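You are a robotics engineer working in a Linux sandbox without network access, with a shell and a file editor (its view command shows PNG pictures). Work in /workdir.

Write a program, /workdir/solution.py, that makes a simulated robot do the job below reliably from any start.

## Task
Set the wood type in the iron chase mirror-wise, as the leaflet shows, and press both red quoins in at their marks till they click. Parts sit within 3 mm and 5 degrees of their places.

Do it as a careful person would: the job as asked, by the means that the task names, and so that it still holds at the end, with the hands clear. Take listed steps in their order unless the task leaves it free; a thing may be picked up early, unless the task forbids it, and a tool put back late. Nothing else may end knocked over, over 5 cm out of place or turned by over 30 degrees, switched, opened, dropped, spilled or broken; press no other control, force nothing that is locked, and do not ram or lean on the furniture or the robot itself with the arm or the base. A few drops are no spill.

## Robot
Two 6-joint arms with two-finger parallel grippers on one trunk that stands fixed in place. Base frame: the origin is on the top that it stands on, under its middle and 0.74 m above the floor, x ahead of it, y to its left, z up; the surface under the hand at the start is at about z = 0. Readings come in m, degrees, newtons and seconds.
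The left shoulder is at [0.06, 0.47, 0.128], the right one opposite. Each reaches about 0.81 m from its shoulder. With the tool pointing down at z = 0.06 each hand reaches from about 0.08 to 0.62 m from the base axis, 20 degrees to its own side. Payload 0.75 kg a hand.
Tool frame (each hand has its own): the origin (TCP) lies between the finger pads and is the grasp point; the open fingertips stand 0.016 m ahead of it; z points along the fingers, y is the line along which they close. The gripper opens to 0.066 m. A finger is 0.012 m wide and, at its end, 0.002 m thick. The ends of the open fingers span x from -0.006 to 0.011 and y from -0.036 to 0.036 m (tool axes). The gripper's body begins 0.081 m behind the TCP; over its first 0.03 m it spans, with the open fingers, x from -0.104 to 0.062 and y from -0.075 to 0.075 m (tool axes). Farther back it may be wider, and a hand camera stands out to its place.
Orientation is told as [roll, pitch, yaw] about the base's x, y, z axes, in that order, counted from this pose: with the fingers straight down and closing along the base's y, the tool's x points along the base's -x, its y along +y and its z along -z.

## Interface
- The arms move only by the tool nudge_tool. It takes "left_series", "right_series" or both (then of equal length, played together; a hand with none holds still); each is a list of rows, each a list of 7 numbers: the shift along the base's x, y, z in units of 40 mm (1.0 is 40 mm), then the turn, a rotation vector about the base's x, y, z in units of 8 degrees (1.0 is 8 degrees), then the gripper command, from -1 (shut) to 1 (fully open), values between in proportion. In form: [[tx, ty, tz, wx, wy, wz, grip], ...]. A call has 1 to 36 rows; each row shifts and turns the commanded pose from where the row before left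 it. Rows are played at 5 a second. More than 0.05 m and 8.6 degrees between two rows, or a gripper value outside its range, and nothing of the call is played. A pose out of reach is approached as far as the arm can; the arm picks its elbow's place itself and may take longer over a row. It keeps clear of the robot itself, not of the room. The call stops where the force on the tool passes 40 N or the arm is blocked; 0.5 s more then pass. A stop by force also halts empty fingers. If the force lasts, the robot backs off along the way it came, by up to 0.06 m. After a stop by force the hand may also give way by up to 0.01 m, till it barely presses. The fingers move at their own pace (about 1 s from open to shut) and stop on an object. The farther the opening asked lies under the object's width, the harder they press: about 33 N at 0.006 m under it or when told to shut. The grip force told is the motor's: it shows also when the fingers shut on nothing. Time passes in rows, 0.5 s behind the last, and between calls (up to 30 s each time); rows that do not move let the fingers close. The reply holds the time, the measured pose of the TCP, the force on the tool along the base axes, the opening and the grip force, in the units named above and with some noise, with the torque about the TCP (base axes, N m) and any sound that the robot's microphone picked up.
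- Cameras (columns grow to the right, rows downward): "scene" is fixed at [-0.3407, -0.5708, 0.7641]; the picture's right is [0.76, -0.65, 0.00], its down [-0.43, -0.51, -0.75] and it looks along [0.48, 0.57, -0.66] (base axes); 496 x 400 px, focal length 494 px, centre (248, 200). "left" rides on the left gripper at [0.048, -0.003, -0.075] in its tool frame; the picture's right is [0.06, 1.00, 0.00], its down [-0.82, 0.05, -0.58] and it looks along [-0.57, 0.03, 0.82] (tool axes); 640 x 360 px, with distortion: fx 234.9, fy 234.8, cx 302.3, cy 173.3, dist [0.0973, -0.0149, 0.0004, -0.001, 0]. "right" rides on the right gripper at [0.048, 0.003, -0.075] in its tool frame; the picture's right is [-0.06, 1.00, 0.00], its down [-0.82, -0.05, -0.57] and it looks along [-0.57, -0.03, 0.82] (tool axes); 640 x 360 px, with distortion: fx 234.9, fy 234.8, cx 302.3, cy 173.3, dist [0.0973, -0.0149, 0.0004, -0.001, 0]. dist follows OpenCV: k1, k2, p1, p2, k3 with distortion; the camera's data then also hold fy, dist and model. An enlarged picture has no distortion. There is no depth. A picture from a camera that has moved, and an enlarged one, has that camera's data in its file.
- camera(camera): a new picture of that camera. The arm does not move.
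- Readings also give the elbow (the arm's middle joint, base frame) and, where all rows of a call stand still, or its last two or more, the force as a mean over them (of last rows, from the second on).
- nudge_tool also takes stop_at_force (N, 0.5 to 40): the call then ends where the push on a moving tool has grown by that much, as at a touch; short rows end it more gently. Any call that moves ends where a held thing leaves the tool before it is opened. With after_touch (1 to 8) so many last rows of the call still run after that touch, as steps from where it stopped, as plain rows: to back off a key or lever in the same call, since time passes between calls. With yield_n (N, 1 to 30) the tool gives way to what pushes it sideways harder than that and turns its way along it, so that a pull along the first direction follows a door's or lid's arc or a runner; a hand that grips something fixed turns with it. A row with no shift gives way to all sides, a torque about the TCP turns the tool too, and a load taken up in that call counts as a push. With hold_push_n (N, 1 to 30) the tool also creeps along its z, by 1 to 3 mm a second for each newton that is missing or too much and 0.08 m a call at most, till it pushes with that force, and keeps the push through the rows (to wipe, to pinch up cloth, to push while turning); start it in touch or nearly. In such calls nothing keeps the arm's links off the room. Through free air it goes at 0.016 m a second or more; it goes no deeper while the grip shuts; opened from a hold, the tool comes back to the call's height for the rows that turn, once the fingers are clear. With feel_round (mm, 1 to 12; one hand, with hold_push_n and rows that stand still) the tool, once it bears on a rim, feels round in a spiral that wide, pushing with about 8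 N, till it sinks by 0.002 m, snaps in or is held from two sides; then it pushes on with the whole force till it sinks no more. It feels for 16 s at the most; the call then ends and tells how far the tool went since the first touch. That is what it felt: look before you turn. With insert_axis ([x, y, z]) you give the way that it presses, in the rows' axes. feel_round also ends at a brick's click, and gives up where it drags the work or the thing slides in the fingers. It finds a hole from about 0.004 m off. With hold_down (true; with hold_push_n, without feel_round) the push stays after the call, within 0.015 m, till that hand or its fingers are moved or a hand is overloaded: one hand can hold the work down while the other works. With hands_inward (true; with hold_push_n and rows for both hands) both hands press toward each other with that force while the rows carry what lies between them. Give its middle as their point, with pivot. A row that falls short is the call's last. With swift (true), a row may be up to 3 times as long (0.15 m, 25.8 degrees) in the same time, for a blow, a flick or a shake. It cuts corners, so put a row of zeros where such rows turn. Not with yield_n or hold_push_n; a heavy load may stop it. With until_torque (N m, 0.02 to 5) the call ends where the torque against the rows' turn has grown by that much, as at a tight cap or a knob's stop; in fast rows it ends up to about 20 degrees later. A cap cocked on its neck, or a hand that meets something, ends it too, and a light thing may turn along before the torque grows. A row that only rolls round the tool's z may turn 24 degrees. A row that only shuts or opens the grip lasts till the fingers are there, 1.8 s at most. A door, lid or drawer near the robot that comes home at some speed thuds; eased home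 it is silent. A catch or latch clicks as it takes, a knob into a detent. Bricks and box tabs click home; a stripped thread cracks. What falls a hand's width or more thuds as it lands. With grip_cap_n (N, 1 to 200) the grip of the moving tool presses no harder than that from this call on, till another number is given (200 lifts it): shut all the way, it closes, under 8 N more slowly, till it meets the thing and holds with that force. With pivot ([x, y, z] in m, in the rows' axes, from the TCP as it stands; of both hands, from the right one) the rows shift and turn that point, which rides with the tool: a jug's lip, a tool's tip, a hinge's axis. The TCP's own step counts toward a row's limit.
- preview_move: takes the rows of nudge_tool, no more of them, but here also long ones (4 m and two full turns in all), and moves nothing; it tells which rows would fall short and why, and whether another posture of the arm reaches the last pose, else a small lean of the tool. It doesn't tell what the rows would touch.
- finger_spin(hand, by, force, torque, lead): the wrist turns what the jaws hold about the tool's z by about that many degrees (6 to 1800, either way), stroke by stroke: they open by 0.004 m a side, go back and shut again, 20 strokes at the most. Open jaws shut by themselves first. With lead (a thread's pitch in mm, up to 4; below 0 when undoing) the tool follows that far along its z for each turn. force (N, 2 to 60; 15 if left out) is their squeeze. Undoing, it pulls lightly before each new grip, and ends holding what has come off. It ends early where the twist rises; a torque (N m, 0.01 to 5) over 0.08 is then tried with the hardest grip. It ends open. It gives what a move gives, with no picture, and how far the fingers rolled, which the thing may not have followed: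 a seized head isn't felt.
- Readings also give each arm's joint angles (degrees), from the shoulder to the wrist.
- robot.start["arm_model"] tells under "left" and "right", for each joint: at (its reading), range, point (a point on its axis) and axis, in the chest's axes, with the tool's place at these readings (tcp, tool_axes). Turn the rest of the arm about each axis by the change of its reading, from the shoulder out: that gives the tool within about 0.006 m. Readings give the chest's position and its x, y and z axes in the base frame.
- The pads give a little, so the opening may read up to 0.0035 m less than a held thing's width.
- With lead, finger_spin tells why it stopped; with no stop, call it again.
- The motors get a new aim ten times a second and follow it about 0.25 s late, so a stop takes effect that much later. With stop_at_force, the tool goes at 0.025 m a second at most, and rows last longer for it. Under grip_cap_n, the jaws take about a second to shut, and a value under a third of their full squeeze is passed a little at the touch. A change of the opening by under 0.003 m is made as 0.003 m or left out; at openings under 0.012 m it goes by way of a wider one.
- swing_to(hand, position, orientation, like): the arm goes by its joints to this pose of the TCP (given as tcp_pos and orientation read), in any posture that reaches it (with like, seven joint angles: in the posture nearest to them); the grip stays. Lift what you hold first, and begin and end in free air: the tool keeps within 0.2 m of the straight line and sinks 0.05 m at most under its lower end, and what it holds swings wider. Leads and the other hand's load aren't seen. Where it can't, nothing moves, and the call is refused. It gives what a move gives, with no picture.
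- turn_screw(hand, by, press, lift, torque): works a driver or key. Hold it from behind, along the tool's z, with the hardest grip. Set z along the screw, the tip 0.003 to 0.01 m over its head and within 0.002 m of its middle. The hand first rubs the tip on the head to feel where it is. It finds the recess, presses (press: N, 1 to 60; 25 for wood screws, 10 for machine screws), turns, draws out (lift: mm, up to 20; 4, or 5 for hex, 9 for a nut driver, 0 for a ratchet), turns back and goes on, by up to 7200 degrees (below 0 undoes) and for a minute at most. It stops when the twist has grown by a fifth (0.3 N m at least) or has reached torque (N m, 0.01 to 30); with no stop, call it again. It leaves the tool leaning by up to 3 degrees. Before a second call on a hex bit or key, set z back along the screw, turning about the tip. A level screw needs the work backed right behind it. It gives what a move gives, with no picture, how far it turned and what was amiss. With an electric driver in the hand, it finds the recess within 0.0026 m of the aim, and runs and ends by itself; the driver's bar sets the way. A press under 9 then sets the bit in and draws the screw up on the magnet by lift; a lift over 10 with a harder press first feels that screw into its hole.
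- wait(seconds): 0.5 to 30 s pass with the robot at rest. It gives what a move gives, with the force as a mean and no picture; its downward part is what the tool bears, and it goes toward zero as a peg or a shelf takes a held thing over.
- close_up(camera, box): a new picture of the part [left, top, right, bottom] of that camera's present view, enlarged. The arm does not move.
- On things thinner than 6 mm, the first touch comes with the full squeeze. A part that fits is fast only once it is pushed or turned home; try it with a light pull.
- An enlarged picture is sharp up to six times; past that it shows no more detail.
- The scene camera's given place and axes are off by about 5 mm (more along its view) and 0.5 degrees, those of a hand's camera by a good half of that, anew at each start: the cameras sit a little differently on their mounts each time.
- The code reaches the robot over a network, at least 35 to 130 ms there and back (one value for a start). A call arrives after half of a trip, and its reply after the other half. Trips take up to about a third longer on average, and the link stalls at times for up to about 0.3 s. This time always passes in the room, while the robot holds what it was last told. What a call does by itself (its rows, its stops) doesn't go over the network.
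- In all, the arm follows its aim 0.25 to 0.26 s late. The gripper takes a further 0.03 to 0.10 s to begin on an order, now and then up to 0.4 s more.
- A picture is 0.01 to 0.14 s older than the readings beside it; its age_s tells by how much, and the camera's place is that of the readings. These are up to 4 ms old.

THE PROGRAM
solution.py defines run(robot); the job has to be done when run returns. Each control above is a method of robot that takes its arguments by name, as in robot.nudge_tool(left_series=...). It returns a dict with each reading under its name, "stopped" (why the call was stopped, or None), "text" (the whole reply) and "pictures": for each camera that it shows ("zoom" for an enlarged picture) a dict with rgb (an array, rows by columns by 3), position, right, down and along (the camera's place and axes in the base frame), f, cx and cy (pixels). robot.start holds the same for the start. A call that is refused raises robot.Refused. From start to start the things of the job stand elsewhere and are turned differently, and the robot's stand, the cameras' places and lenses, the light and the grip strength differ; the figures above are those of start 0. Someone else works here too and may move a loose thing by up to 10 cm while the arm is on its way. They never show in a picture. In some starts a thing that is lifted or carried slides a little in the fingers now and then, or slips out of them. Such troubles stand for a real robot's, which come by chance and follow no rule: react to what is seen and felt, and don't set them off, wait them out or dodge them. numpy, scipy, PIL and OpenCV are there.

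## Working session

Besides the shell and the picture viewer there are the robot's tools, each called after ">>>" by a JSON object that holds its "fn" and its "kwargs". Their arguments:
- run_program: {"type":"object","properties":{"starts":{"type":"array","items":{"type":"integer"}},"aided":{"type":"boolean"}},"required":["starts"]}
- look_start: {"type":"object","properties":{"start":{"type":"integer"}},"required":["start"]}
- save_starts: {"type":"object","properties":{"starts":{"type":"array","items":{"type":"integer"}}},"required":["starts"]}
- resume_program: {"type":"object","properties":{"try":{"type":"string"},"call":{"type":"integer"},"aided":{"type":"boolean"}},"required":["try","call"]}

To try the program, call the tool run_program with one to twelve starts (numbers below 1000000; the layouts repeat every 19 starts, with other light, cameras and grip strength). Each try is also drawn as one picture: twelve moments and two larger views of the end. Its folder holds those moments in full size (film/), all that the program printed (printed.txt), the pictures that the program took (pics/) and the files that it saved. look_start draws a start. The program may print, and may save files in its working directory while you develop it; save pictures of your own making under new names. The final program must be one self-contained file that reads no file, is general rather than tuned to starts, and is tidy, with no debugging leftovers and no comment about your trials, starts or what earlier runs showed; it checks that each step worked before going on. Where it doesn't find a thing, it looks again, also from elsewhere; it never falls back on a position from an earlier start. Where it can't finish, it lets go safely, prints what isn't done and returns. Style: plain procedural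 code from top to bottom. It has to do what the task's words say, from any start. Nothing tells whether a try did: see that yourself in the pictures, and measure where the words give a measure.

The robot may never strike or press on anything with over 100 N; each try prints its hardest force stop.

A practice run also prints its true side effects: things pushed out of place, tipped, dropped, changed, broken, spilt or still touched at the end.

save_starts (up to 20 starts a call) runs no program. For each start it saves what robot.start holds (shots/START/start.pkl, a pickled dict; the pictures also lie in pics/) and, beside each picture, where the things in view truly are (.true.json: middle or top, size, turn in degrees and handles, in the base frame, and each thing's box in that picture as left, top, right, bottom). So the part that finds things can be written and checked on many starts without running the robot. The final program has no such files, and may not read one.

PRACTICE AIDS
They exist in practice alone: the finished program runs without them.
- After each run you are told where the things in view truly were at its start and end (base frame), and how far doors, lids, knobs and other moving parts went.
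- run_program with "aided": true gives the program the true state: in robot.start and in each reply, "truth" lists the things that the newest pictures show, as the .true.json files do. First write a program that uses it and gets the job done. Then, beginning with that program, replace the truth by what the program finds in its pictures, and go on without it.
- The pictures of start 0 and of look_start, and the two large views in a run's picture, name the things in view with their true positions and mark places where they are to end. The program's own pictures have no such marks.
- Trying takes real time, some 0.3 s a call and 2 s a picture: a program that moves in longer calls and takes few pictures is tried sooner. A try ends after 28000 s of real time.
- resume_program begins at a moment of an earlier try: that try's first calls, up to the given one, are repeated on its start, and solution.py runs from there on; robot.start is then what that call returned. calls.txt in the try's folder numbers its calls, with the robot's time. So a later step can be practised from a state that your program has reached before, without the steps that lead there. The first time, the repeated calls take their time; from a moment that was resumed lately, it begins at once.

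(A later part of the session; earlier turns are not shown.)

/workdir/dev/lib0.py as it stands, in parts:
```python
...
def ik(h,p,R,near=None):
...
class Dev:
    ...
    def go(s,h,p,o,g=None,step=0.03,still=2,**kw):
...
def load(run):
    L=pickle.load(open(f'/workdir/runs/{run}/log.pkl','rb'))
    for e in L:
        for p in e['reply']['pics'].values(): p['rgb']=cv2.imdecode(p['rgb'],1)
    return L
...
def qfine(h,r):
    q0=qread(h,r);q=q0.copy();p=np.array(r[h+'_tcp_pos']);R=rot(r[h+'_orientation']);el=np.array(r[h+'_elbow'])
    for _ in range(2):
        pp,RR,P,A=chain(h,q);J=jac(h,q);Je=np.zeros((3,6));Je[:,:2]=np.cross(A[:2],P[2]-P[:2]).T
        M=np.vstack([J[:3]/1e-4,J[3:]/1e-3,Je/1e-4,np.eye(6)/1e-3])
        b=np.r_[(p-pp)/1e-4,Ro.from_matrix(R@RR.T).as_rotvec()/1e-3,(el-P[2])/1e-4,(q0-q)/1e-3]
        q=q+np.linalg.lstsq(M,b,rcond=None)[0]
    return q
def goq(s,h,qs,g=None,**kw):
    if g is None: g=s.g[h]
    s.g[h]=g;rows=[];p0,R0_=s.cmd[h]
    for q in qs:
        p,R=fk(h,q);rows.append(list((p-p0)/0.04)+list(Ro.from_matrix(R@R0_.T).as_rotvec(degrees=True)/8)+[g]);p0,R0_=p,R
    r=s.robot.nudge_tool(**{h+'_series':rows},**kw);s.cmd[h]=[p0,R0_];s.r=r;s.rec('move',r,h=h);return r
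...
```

```bash
cd /workdir; python3 - <<'E'
import sys; sys.path.insert(0,'dev')
from lib0 import *
L=pickle.load(open('runs/007_start1/log.pkl','rb'));h='left'
L=[e for e in L if e['h']==h][1:]
for blk in (4,9,10):
  prev=None
  for e in L[blk*14:blk*14+14]:
    q=qfine(h,e['reply']);c=ik(h,*e['cmd'][h])
    if prev: print(np.degrees(c-prev[1]).round(1)[blk//2],np.degrees(q-prev[0]).round(2),'e',np.degrees(c-q).round(2),e['reply'][h+'_wrist_force'],e['reply'][h+'_wrist_torque'])
    prev=q,c
  print()
E
```

```text
0.0 [ 0.   -0.    0.01  0.    0.01  0.  ] e [-0.36 -1.62 -0.45  0.91 -0.21 -0.38] [7.0, -13.1, 0.8] [0.05, 0.1, 0.02]
0.0 [-0.   -0.02  0.02 -0.    0.01 -0.  ] e [-0.36 -1.6  -0.47  0.91 -0.22 -0.38] [5.9, -11.7, 0.0] [0.03, 0.09, 0.01]
0.1 [ 0.01 -0.01  0.18  0.01  0.06  0.  ] e [-0.37 -1.59 -0.55  0.9  -0.28 -0.38] [7.1, -14.7, 1.0] [0.17, 0.15, -0.02]
0.1 [ 0.02 -0.15  0.52 -0.03 -0.4   0.01] e [-0.39 -1.44 -0.97  0.93  0.13 -0.39] [8.3, -15.7, 0.0] [0.19, 0.14, 0.0]
0.1 [-0.   -0.02  0.05 -0.    0.03 -0.  ] e [-0.38 -1.43 -0.92  0.94  0.1  -0.39] [4.1, -6.8, -1.0] [-0.16, -0.08, -0.01]
0.1 [ 0.   -0.01 -0.01 -0.    0.02 -0.  ] e [-0.38 -1.41 -0.81  0.94  0.08 -0.39] [6.1, -12.1, 0.7] [0.09, 0.0, -0.01]
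0.1 [ 0.   -0.01  0.19  0.    0.04 -0.  ] e [-0.39 -1.4  -0.9   0.93  0.04 -0.39] [6.8, -14.9, 0.5] [0.13, 0.09, -0.01]
0.1 [-0.   -0.    0.01 -0.    0.02 -0.  ] e [-0.38 -1.4  -0.81  0.94  0.03 -0.39] [7.0, -13.7, -0.2] [0.15, 0.06, -0.02]
0.2 [ 0.02 -0.19  0.45 -0.07 -0.2   0.01] e [-0.41 -1.21 -1.06  1.01  0.23 -0.4 ] [7.5, -14.7, 0.5] [0.17, 0.08, -0.02]
0.2 [-0.02 -0.03  0.17  0.02  0.05 -0.01] e [-0.39 -1.18 -1.02  0.99  0.18 -0.38] [6.3, -12.5, 0.9] [0.04, 0.05, -0.03]
0.2 [ 0.01 -0.    0.37  0.01 -0.19  0.  ] e [-0.4  -1.18 -1.19  0.98  0.36 -0.39] [7.1, -12.4, 0.3] [0.17, 0.08, 0.01]
0.4 [ 0.   -0.01  0.21  0.    0.26 -0.01] e [-0.4  -1.17 -1.01  0.97  0.11 -0.38] [2.5, -3.7, -1.8] [-0.27, -0.06, -0.03]
0.4 [-0.01 -0.    0.71 -0.03 -0.18  0.04] e [-0.39 -1.17 -1.32  1.    0.29 -0.41] [5.6, -11.2, -0.9] [0.06, 0.03, -0.04]

0.0 [ 0.01 -0.   -0.02 -0.01 -0.04  0.01] e [-0.32 -0.56 -0.98  0.95 -0.32 -0.61] [-0.9, 0.9, -1.2] [0.27, 0.06, 0.04]
0.0 [-0.01 -0.07  0.07  0.   -0.07 -0.  ] e [-0.31 -0.48 -1.05  0.94 -0.26 -0.61] [-0.3, -0.4, -1.7] [0.23, 0.02, 0.0]
-0.1 [ 0.    0.   -0.02  0.   -0.01  0.  ] e [-0.32 -0.48 -1.03  0.94 -0.35 -0.61] [-3.6, 8.4, -3.0] [0.09, -0.01, 0.0]
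-0.1 [-0.01 -0.01 -0.02 -0.03  0.   -0.  ] e [-0.31 -0.47 -1.01  0.97 -0.45 -0.61] [-3.1, 7.6, -2.5] [0.08, -0.04, 0.0]
-0.1 [ 0.02  0.   -0.08  0.03 -0.3  -0.04] e [-0.33 -0.48 -0.92  0.94 -0.25 -0.57] [-1.2, 1.8, -1.3] [0.21, 0.12, 0.01]
-0.1 [-0.03  0.    0.02 -0.01 -0.33 -0.01] e [-0.3  -0.48 -0.94  0.95 -0.02 -0.57] [2.1, -4.5, 1.1] [0.17, 0.11, 0.02]
-0.1 [0. 0. 0. 0. 0. 0.] e [-0.3  -0.48 -0.94  0.95 -0.12 -0.57] [-0.7, 2.2, -1.6] [0.07, 0.03, -0.02]
-0.1 [ 0.   -0.   -0.01 -0.    0.01 -0.  ] e [-0.3  -0.48 -0.93  0.95 -0.23 -0.57] [-1.3, 1.3, -1.5] [0.05, 0.02, 0.01]
-0.2 [ 0.01 -0.   -0.02 -0.01 -0.03  0.01] e [-0.31 -0.48 -0.91  0.96 -0.41 -0.57] [-1.9, 3.9, -1.8] [-0.05, 0.01, -0.01]
-0.2 [ 0.   -0.    0.2   0.03 -0.79  0.01] e [-0.31 -0.47 -1.11  0.93  0.18 -0.58] [5.1, -10.4, 3.3] [0.24, 0.13, 0.01]
-0.2 [-0.   -0.01  0.02 -0.   -0.03  0.  ] e [-0.31 -0.47 -1.13  0.93  0.01 -0.58] [1.4, -3.5, 0.6] [0.09, 0.02, -0.01]
-0.4 [ 0.01 -0.01 -0.04 -0.02 -0.02  0.  ] e [-0.32 -0.46 -1.09  0.95 -0.37 -0.59] [-5.7, 8.0, -3.9] [-0.17, -0.07, 0.02]
-0.4 [-0.01  0.01 -0.05  0.03 -0.41 -0.  ] e [-0.3  -0.47 -1.03  0.92 -0.36 -0.59] [-0.9, 1.9, -0.6] [0.21, 0.11, 0.02]

0.0 [ 0.01  0.   -0.    0.01 -0.01  0.  ] e [-0.32 -0.47 -1.01  1.04 -0.27 -0.3 ] [0.5, -0.9, 0.2] [0.2, 0.03, 0.02]
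0.0 [-0.   -0.   -0.02 -0.   -0.   -0.  ] e [-0.32 -0.47 -0.99  1.04 -0.26 -0.3 ] [-0.6, -1.0, 0.8] [0.21, 0.06, 0.03]
0.1 [ 0.01 -0.01 -0.01 -0.02 -0.01  0.  ] e [-0.32 -0.46 -0.99  1.06 -0.26 -0.2 ] [-0.3, -1.7, 0.2] [0.14, -0.02, 0.04]
0.1 [ 0.01 -0.   -0.01  0.    0.01  0.15] e [-0.33 -0.46 -0.97  1.06 -0.26 -0.26] [-3.2, 5.9, -2.9] [-0.19, -0.03, 0.02]
0.1 [-0.01 -0.   -0.03  0.    0.01  0.05] e [-0.33 -0.46 -0.95  1.05 -0.27 -0.2 ] [-2.8, 5.7, -2.8] [-0.14, 0.0, 0.06]
0.1 [-0.02 -0.01 -0.02  0.02  0.05 -0.01] e [-0.31 -0.45 -0.93  1.03 -0.32 -0.09] [-3.0, 5.4, -2.1] [-0.17, 0.01, 0.01]
0.1 [-0.01  0.   -0.02  0.04 -0.01  0.19] e [-0.3  -0.45 -0.91  0.99 -0.31 -0.19] [-1.0, 2.0, -1.5] [0.0, 0.07, 0.04]
0.1 [-0.   -0.   -0.02 -0.   -0.   -0.  ] e [-0.3  -0.45 -0.89  1.   -0.31 -0.09] [-1.0, 2.8, -1.8] [0.03, 0.08, 0.03]
0.2 [ 0.01 -0.01 -0.01 -0.02 -0.01  0.1 ] e [-0.3  -0.44 -0.88  1.01 -0.3   0.01] [2.5, -4.6, 1.5] [0.19, 0.16, 0.01]
0.2 [-0.01  0.    0.02 -0.   -0.07  0.3 ] e [-0.29 -0.44 -0.9   1.02 -0.24 -0.09] [4.3, -9.2, 2.4] [0.19, 0.13, 0.02]
0.2 [ 0.02  0.01  0.02  0.05 -0.13  0.31] e [-0.31 -0.45 -0.92  0.97 -0.1  -0.2 ] [5.1, -9.7, 3.2] [0.2, 0.18, 0.04]
0.4 [-0.   -0.01  0.02  0.01 -0.02  0.15] e [-0.31 -0.44 -0.94  0.97 -0.09  0.06] [2.9, -5.0, 1.7] [0.2, 0.15, 0.01]
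0.4 [ 0.    0.   -0.   -0.    0.    0.75] e [-0.31 -0.44 -0.94  0.97 -0.09 -0.3 ] [-1.7, 3.2, -0.9] [0.02, 0.11, 0.02]
```

```bash
cd /workdir; cat > solution.py <<'E'
import sys; sys.path.insert(0,'/workdir/dev')
from lib0 import *
def run(robot):
    d=Dev(robot);d.verbose=False
    h='left'
    d.go('right',[0.35,-0.4,0.2],[0,0,0])
    for yaw in(-90,0):
      d.go(h,[0.29,0.0,0.12],[0,0,yaw])
      q=ik(h,*d.cmd[h]);a=np.radians([1,3,2,1,1,1])
      d.goq(h,[q+a*k for k in(1,1,-.8,-.8,.6,.6,-.45,-.45,.3,.3,-.15,-.15,0,0)])
      for ax in range(6):
        st=np.zeros(6);st[ax]=0.2/40 if ax<3 else 0.06/8
        robot.nudge_tool(left_series=[list(-7*st)+[1]])
        F=[];Q=[]
        for k in range(14):
            r=robot.nudge_tool(left_series=[list(st)+[1]]+[[0]*6+[1]]*5)
            F.append(r['left_mean force']);Q.append(qfine(h,r))
        robot.nudge_tool(left_series=[list(-7*st)+[1]])
        F=np.array(F);Q=np.degrees(np.array(Q)-Q[0])
        print(yaw,ax,'Fy',' '.join('%.1f'%x for x in F[:,1]),'| q',Q[-1].round(2))
E
```

```text
(no output)
```

>>> {"fn": "run_program", "kwargs": {"starts": [0]}}

```text
start 0: the program crashed; ended at 5 s after 3 calls; force stops 0; side effects: none; picture: runs/008_start0/film.png
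truly, at the start (base frame, m): letter p block middle [0.109, -0.023, 0.012], turned 157.0 degrees; letter o block middle [0.318, 0.181, 0.012], turned 28.0 degrees; letter t block middle [0.366, -0.162, 0.012], turned 69.0 degrees; letter s block middle [0.446, 0.377, 0.012], turned -167.0 degrees; wide spacer middle [0.424, 0.047, 0.008], turned -162.0 degrees; ampersand block middle [0.289, -0.214, 0.012], turned 163.0 degrees; thin reglet middle [0.266, 0.317, 0.008], turned 141.0 degrees; letter p block middle [0.014, 0.31, 0.012], turned 65.0 degrees; letter r block middle [0.504, -0.312, 0.012], turned 177.0 degrees; letter i block middle [0.159, 0.295, 0.012], turned -111.0 degrees; letter n block middle [0.158, -0.152, 0.012], turned -13.0 degrees; letter t block middle [0.097, 0.174, 0.012], turned 144.0 degrees; letter s block middle [0.326, -0.283, 0.012], turned 133.0 degrees; narrow spacer middle [0.147, 0.074, 0.008], turned 179.0 degrees; thick reglet middle [0.056, -0.241, 0.008], turned -98.0 degrees; wedge quoin middle [0.386, 0.152, 0.008], turned -175.0 degrees
truly, at the end (base frame, m): letter p block middle [0.109, -0.023, 0.012], turned 157.0 degrees; letter o block middle [0.318, 0.181, 0.012], turned 28.0 degrees; letter t block middle [0.366, -0.162, 0.012], turned 69.0 degrees; letter s block middle [0.446, 0.377, 0.012], turned -167.0 degrees; wide spacer middle [0.424, 0.047, 0.008], turned -162.0 degrees; ampersand block middle [0.289, -0.214, 0.012], turned 163.0 degrees; thin reglet middle [0.266, 0.317, 0.008], turned 141.0 degrees; letter p block middle [0.014, 0.31, 0.012], turned 65.0 degrees; letter r block middle [0.504, -0.312, 0.012], turned 177.0 degrees; letter i block middle [0.159, 0.295, 0.012], turned -111.0 degrees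; letter n block middle [0.158, -0.152, 0.012], turned -13.0 degrees; letter t block middle [0.097, 0.174, 0.012], turned 144.0 degrees; letter s block middle [0.326, -0.283, 0.012], turned 133.0 degrees; narrow spacer middle [0.147, 0.074, 0.008], turned 179.0 degrees; thick reglet middle [0.056, -0.241, 0.008], turned -98.0 degrees; wedge quoin middle [0.386, 0.152, 0.008], turned -175.0 degrees
Traceback (most recent call last):
  File "solution.py", line 10, in run
    d.goq(h,[q+a*k for k in(1,1,-.8,-.8,.6,.6,-.45,-.45,.3,.3,-.15,-.15,0,0)])
    ~~~~~^^^^^^^^^^^^^^^^^^^^^^^^^^^^^^^^^^^^^^^^^^^^^^^^^^^^^^^^^^^^^^^^^^^^^
  File "/workdir/dev/lib0.py", line 94, in goq
    r=s.robot.nudge_tool(**{h+'_series':rows},**kw);s.cmd[h]=[p0,R0_];s.r=r;s.rec('move',r,h=h);return r
Refused: row 3 steps farther than a row can; nothing moved
```

```bash
cd /workdir; sed -i 's/a=np.radians(\[1,3,2,1,1,1\])/a=np.radians([0.6,2,0.8,0.6,0.5,0.6])/; s/for k in(1,1,-.8,-.8,.6,.6,-.45,-.45,.3,.3,-.15,-.15,0,0)/for k in(1,1,0,-.8,-.8,0,.6,.6,-.45,-.45,.3,.3,-.15,-.15,0,0)/' solution.py
```

```text
(no output)
```

>>> {"fn": "run_program", "kwargs": {"starts": [0]}}

```text
start 0: the program ran to its end; ended at 330 s after 197 calls; force stops 0; side effects: none; picture: runs/009_start0/film.png
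truly, at the start (base frame, m): letter p block middle [0.109, -0.023, 0.012], turned 157.0 degrees; letter o block middle [0.318, 0.181, 0.012], turned 28.0 degrees; letter t block middle [0.366, -0.162, 0.012], turned 69.0 degrees; letter s block middle [0.446, 0.377, 0.012], turned -167.0 degrees; wide spacer middle [0.424, 0.047, 0.008], turned -162.0 degrees; ampersand block middle [0.289, -0.214, 0.012], turned 163.0 degrees; thin reglet middle [0.266, 0.317, 0.008], turned 141.0 degrees; letter p block middle [0.014, 0.31, 0.012], turned 65.0 degrees; letter r block middle [0.504, -0.312, 0.012], turned 177.0 degrees; letter i block middle [0.159, 0.295, 0.012], turned -111.0 degrees; letter n block middle [0.158, -0.152, 0.012], turned -13.0 degrees; letter t block middle [0.097, 0.174, 0.012], turned 144.0 degrees; letter s block middle [0.326, -0.283, 0.012], turned 133.0 degrees; narrow spacer middle [0.147, 0.074, 0.008], turned 179.0 degrees; thick reglet middle [0.056, -0.241, 0.008], turned -98.0 degrees; wedge quoin middle [0.386, 0.152, 0.008], turned -175.0 degrees
truly, at the end (base frame, m): letter p block middle [0.109, -0.023, 0.012], turned 157.0 degrees; letter o block middle [0.318, 0.181, 0.012], turned 28.0 degrees; letter t block middle [0.366, -0.162, 0.012], turned 69.0 degrees; letter s block middle [0.446, 0.377, 0.012], turned -167.0 degrees; wide spacer middle [0.424, 0.047, 0.008], turned -162.0 degrees; ampersand block middle [0.289, -0.214, 0.012], turned 163.0 degrees; thin reglet middle [0.266, 0.317, 0.008], turned 141.0 degrees; letter p block middle [0.014, 0.31, 0.012], turned 65.0 degrees; letter r block middle [0.504, -0.312, 0.012], turned 177.0 degrees; letter i block middle [0.159, 0.295, 0.012], turned -111.0 degrees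; letter n block middle [0.158, -0.152, 0.012], turned -13.0 degrees; letter t block middle [0.097, 0.174, 0.012], turned 144.0 degrees; letter s block middle [0.326, -0.283, 0.012], turned 133.0 degrees; narrow spacer middle [0.147, 0.074, 0.008], turned 179.0 degrees; thick reglet middle [0.056, -0.241, 0.008], turned -98.0 degrees; wedge quoin middle [0.386, 0.152, 0.008], turned -175.0 degrees
-90 0 Fy -1.8 -1.5 -1.4 -4.5 0.1 0.4 0.4 0.1 -0.1 -0.2 -0.2 -0.1 9.1 0.4 | q [ 0.08 -0.11 -0.15 -0.09  0.01  0.04]
-90 1 Fy 8.3 7.2 5.8 -1.7 -1.7 -1.3 -1.1 -1.0 -4.2 -4.4 -6.7 -6.0 -5.0 -4.3 | q [ 0.02 -0.09  0.28 -0.02 -0.07  0.01]
-90 2 Fy -1.6 -1.6 -1.5 -6.1 -5.0 -4.2 -3.6 4.2 3.2 2.7 -1.0 -1.0 -1.4 8.7 | q [-0.01 -0.03 -0.14  0.    0.25 -0.01]
-90 3 Fy -8.9 -7.8 5.6 6.1 5.0 4.0 3.3 2.5 2.1 1.6 1.2 5.3 2.3 1.7 | q [-0.01 -0.03 -0.66  0.05  0.96 -0.01]
-90 4 Fy -8.6 0.8 1.1 0.5 6.3 5.6 -1.6 4.5 3.4 3.2 3.4 3.0 2.8 2.0 | q [ 0.02 -0.07 -0.29 -0.37  0.27  0.02]
-90 5 Fy -8.2 -5.0 -4.4 -3.7 -3.3 4.8 5.7 5.1 4.0 3.4 2.8 -3.1 -4.3 -3.8 | q [-0.03 -0.13  0.06  0.08 -0.09 -0.42]
0 0 Fy -3.6 -3.4 -3.2 -3.2 -2.7 -2.7 -2.7 -1.0 -1.6 -2.5 -2.6 6.7 6.1 5.1 | q [ 0.05 -0.15 -0.33 -0.04  0.09  0.03]
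0 1 Fy 6.5 5.4 -0.9 -1.0 -1.3 -1.1 -0.7 -5.1 -4.0 -5.4 -9.2 -8.5 -7.1 -6.2 | q [ 0.05 -0.13  0.34 -0.09 -0.06  0.03]
0 2 Fy -4.2 -3.5 -3.1 1.8 1.6 1.3 4.5 3.4 6.8 6.4 -1.8 -1.8 -1.7 -1.5 | q [ 0.06 -0.09 -0.18 -0.11  0.06  0.03]
0 3 Fy -5.8 -4.6 6.0 5.3 4.5 3.5 -6.2 -6.6 -5.4 -4.8 2.6 3.7 12.7 10.8 | q [-0.05 -0.03 -0.94  0.21  1.01 -0.03]
0 4 Fy -3.1 -2.5 -2.1 -1.6 -1.4 -1.4 -1.1 -0.8 -0.6 -0.6 6.6 6.0 4.8 4.2 | q [ 0.1  -0.06  0.02 -0.43 -0.07  0.17]
0 5 Fy -4.0 -0.2 -0.1 -0.2 -0.0 -8.3 -7.2 -6.2 -5.3 -4.4 -4.0 -0.7 6.0 5.0 | q [-0.05 -0.11  0.23  0.04 -0.13 -0.78]
```

```bash
cd /workdir; ls; ls dev runs shots | head -80; cat dev/lib0.py
```

```text
dev
pics
runs
shots
solution.py
start0
view
dev:
__pycache__
b5.pkl
b6.pkl
bundle.py
bundle2.py
chasefit.py
fits5.pkl
grid.py
kinfit.py
lib0.py
masks.pkl
mont.py
stiff.py
vis.py

runs:
002_start1
003_start0
004_start0
005_start0
006_start0
007_start0
007_start1
008_start0
009_start0

shots:
0
1
10
11
12
13
14
15
16
17
18
2
3
4
5
6
7
8
9
import numpy as np, time, pickle, os, cv2
from scipy.spatial.transform import Rotation as Ro
np.set_printoptions(precision=4,suppress=True,linewidth=170)
R0=np.diag([-1.,1,-1])
def rot(rpy): return Ro.from_euler('xyz',rpy,degrees=True).as_matrix()@R0
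def rpy(R): return Ro.from_matrix(R@R0).as_euler('xyz',degrees=True)
SH={'left':np.array([0.06,0.47,0.128]),'right':np.array([0.06,-0.47,0.128])}
SG={'left':np.array([-1,1,1,-1,1,-1.]),'right':np.ones(6)}
LO=np.radians([-175,-104,2,-175,-105,-175]);HI=np.radians([175,70,178,175,126,175])
def Rz(a): c,s=np.cos(a),np.sin(a); return np.array([[c,-s,0],[s,c,0],[0,0,1.]])
def Ry(a): c,s=np.cos(a),np.sin(a); return np.array([[c,0,s],[0,1,0],[-s,0,c]])
def Rx(a): c,s=np.cos(a),np.sin(a); return np.array([[1,0,0],[0,c,-s],[0,s,c]])
UP=np.array([0.05955,0,0.3]);FORE=0.3;HAND=0.1998
def chain(h,q):
    p=SH[h];P=[];A=[]
    R=Rz(q[0]);P.append(p);A.append(R[:,2])
    R=R@Ry(q[1]);P.append(p);A.append(R[:,1])
    p=p+R@UP;R=R@Ry(q[2]);P.append(p);A.append(R[:,1])
    p=p+R[:,2]*FORE;R=R@Rz(q[3]);P.append(p);A.append(R[:,2])
    R=R@Ry(q[4]);P.append(p);A.append(R[:,1])
    R=R@Rz(q[5]);P.append(p);A.append(R[:,2])
    return p+R[:,2]*HAND,R,np.array(P),np.array(A)
def fk(h,q): return chain(h,q)[:2]
def jac(h,q):
    p,R,P,A=chain(h,q)
    return np.vstack([np.cross(A,p-P).T,A.T])
def ik(h,p,R,near=None):
    w=np.asarray(p)-R[:,2]*HAND-SH[h]
    q0=np.arctan2(w[1],w[0]);r=np.hypot(w[0],w[1]);d=np.hypot(r,w[2])
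    L=np.linalg.norm(UP);a0=np.arctan2(UP[0],UP[2])
    c=(d*d-L*L-FORE**2)/(2*L*FORE)
    if abs(c)>1: return None
    b=np.arccos(c)
    q1=np.arctan2(r,w[2])-np.arctan2(FORE*np.sin(b),L+FORE*np.cos(b))-a0;q2=b+a0
    M=(Rz(q0)@Ry(q1+q2)).T@R
    q4=np.arccos(np.clip(M[2,2],-1,1));q3=np.arctan2(M[1,2],M[0,2]);q5=np.arctan2(M[2,1],-M[2,0])
    return np.array([q0,q1,q2,q3,q4,q5])
def qread(h,r): return np.radians(np.array(r[h+'_joint angles'])[[0,1,3,4,5,6]])*SG[h]
def ok(q,m=0.03): return q is not None and np.all(q>LO+m) and np.all(q<HI-m)
class Dev:
    def __init__(s,robot):
        s.robot=robot;s.r=robot.start;s.log=[];s.verbose=True
        s.cmd={h:[np.array(s.r[h+'_tcp_pos']),rot(s.r[h+'_orientation'])] for h in SH}
        s.g={h:1 for h in SH}
    def rec(s,kind,r,**k):
        d={a:b for a,b in r.items() if a not in('pictures','text')}
        d['pics']={c:{a:(cv2.imencode('.png',b)[1] if a=='rgb' else b) for a,b in p.items()} for c,p in r.get('pictures',{}).items()}
        s.log.append(dict(kind=kind,reply=d,last={a:b for a,b in s.r.items() if a not in('pictures','text','truth','arm_model')},cmd={h:[x.copy() for x in s.cmd[h]] for h in SH},**k))
    def save(s): pickle.dump(s.log,open('log.pkl','wb'))
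    def go(s,h,p,o,g=None,step=0.03,still=2,**kw):
        if g is None: g=s.g[h]
        s.g[h]=g
        p=np.array(p,float);R=rot(o) if np.ndim(o)==1 else o
        if not ok(ik(h,p,R)): print('UNREACH',h,p,o,ik(h,p,R));return None
        d=p-s.cmd[h][0]; w=Ro.from_matrix(R@s.cmd[h][1].T).as_rotvec(degrees=True)
        dq=(ik(h,p,R)-ik(h,*s.cmd[h]))[5]
        if np.linalg.norm(w)>120 or abs(dq)>2.5:
            qm=(ik(h,p,R)+ik(h,*s.cmd[h]))/2
            s.go(h,(p+s.cmd[h][0])/2,fk(h,qm)[1],g,step,0)
            return s.go(h,p,R,g,step,still,**kw)
        n=int(max(1,np.ceil(np.linalg.norm(d)/step),np.ceil(np.linalg.norm(w)/8)))
        rows=[list(d/n/0.04)+list(w/n/8)+[g]]*n+[[0]*6+[g]]*still
        r=s.robot.nudge_tool(**{h+'_series':rows},**kw)
        s.cmd[h]=[p,R];s.r=r;s.rec('move',r,h=h)
        if s.verbose: print('go',h,p,rpy(R).round(1),'->',r[h+'_tcp_pos'],r[h+'_orientation'],r.get(h+'_mean force'),'dq',np.degrees(qread(h,r)-ik(h,p,R)).round(2),r['time_s'],r['stopped'])
        return r
    def cam(s,c,**k):
        r=s.robot.camera(camera=c);s.rec('cam',r,c=c,**k);return r['pictures'][c]
    def zoom(s,c,box,**k):
        r=s.robot.close_up(camera=c,box=[float(b) for b in box]);s.rec('zoom',r,c=c,box=box,**k);return r['pictures']['zoom']
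def load(run):
    L=pickle.load(open(f'/workdir/runs/{run}/log.pkl','rb'))
    for e in L:
        for p in e['reply']['pics'].values(): p['rgb']=cv2.imdecode(p['rgb'],1)
    return L
def montage(ims,path,n=3,size=(640,360)):
    ims=[cv2.resize(i,size,interpolation=cv2.INTER_AREA) if size else i for i in ims]
    for k,i in enumerate(ims): cv2.putText(i,str(k),(4,18),0,0.6,(0,255,0),2)
    while len(ims)%n: ims.append(ims[0]*0)
    cv2.imwrite(path,np.vstack([np.hstack(ims[i:i+n]) for i in range(0,len(ims),n)])[:,:,::-1])
def qfine(h,r):
    q0=qread(h,r);q=q0.copy();p=np.array(r[h+'_tcp_pos']);R=rot(r[h+'_orientation']);el=np.array(r[h+'_elbow'])
    for _ in range(2):
        pp,RR,P,A=chain(h,q);J=jac(h,q);Je=np.zeros((3,6));Je[:,:2]=np.cross(A[:2],P[2]-P[:2]).T
        M=np.vstack([J[:3]/1e-4,J[3:]/1e-3,Je/1e-4,np.eye(6)/1e-3])
        b=np.r_[(p-pp)/1e-4,Ro.from_matrix(R@RR.T).as_rotvec()/1e-3,(el-P[2])/1e-4,(q0-q)/1e-3]
        q=q+np.linalg.lstsq(M,b,rcond=None)[0]
    return q
def goq(s,h,qs,g=None,**kw):
    if g is None: g=s.g[h]
    s.g[h]=g;rows=[];p0,R0_=s.cmd[h]
    for q in qs:
        p,R=fk(h,q);rows.append(list((p-p0)/0.04)+list(Ro.from_matrix(R@R0_.T).as_rotvec(degrees=True)/8)+[g]);p0,R0_=p,R
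    r=s.robot.nudge_tool(**{h+'_series':rows},**kw);s.cmd[h]=[p0,R0_];s.r=r;s.rec('move',r,h=h);return r
Dev.goq=goq
```

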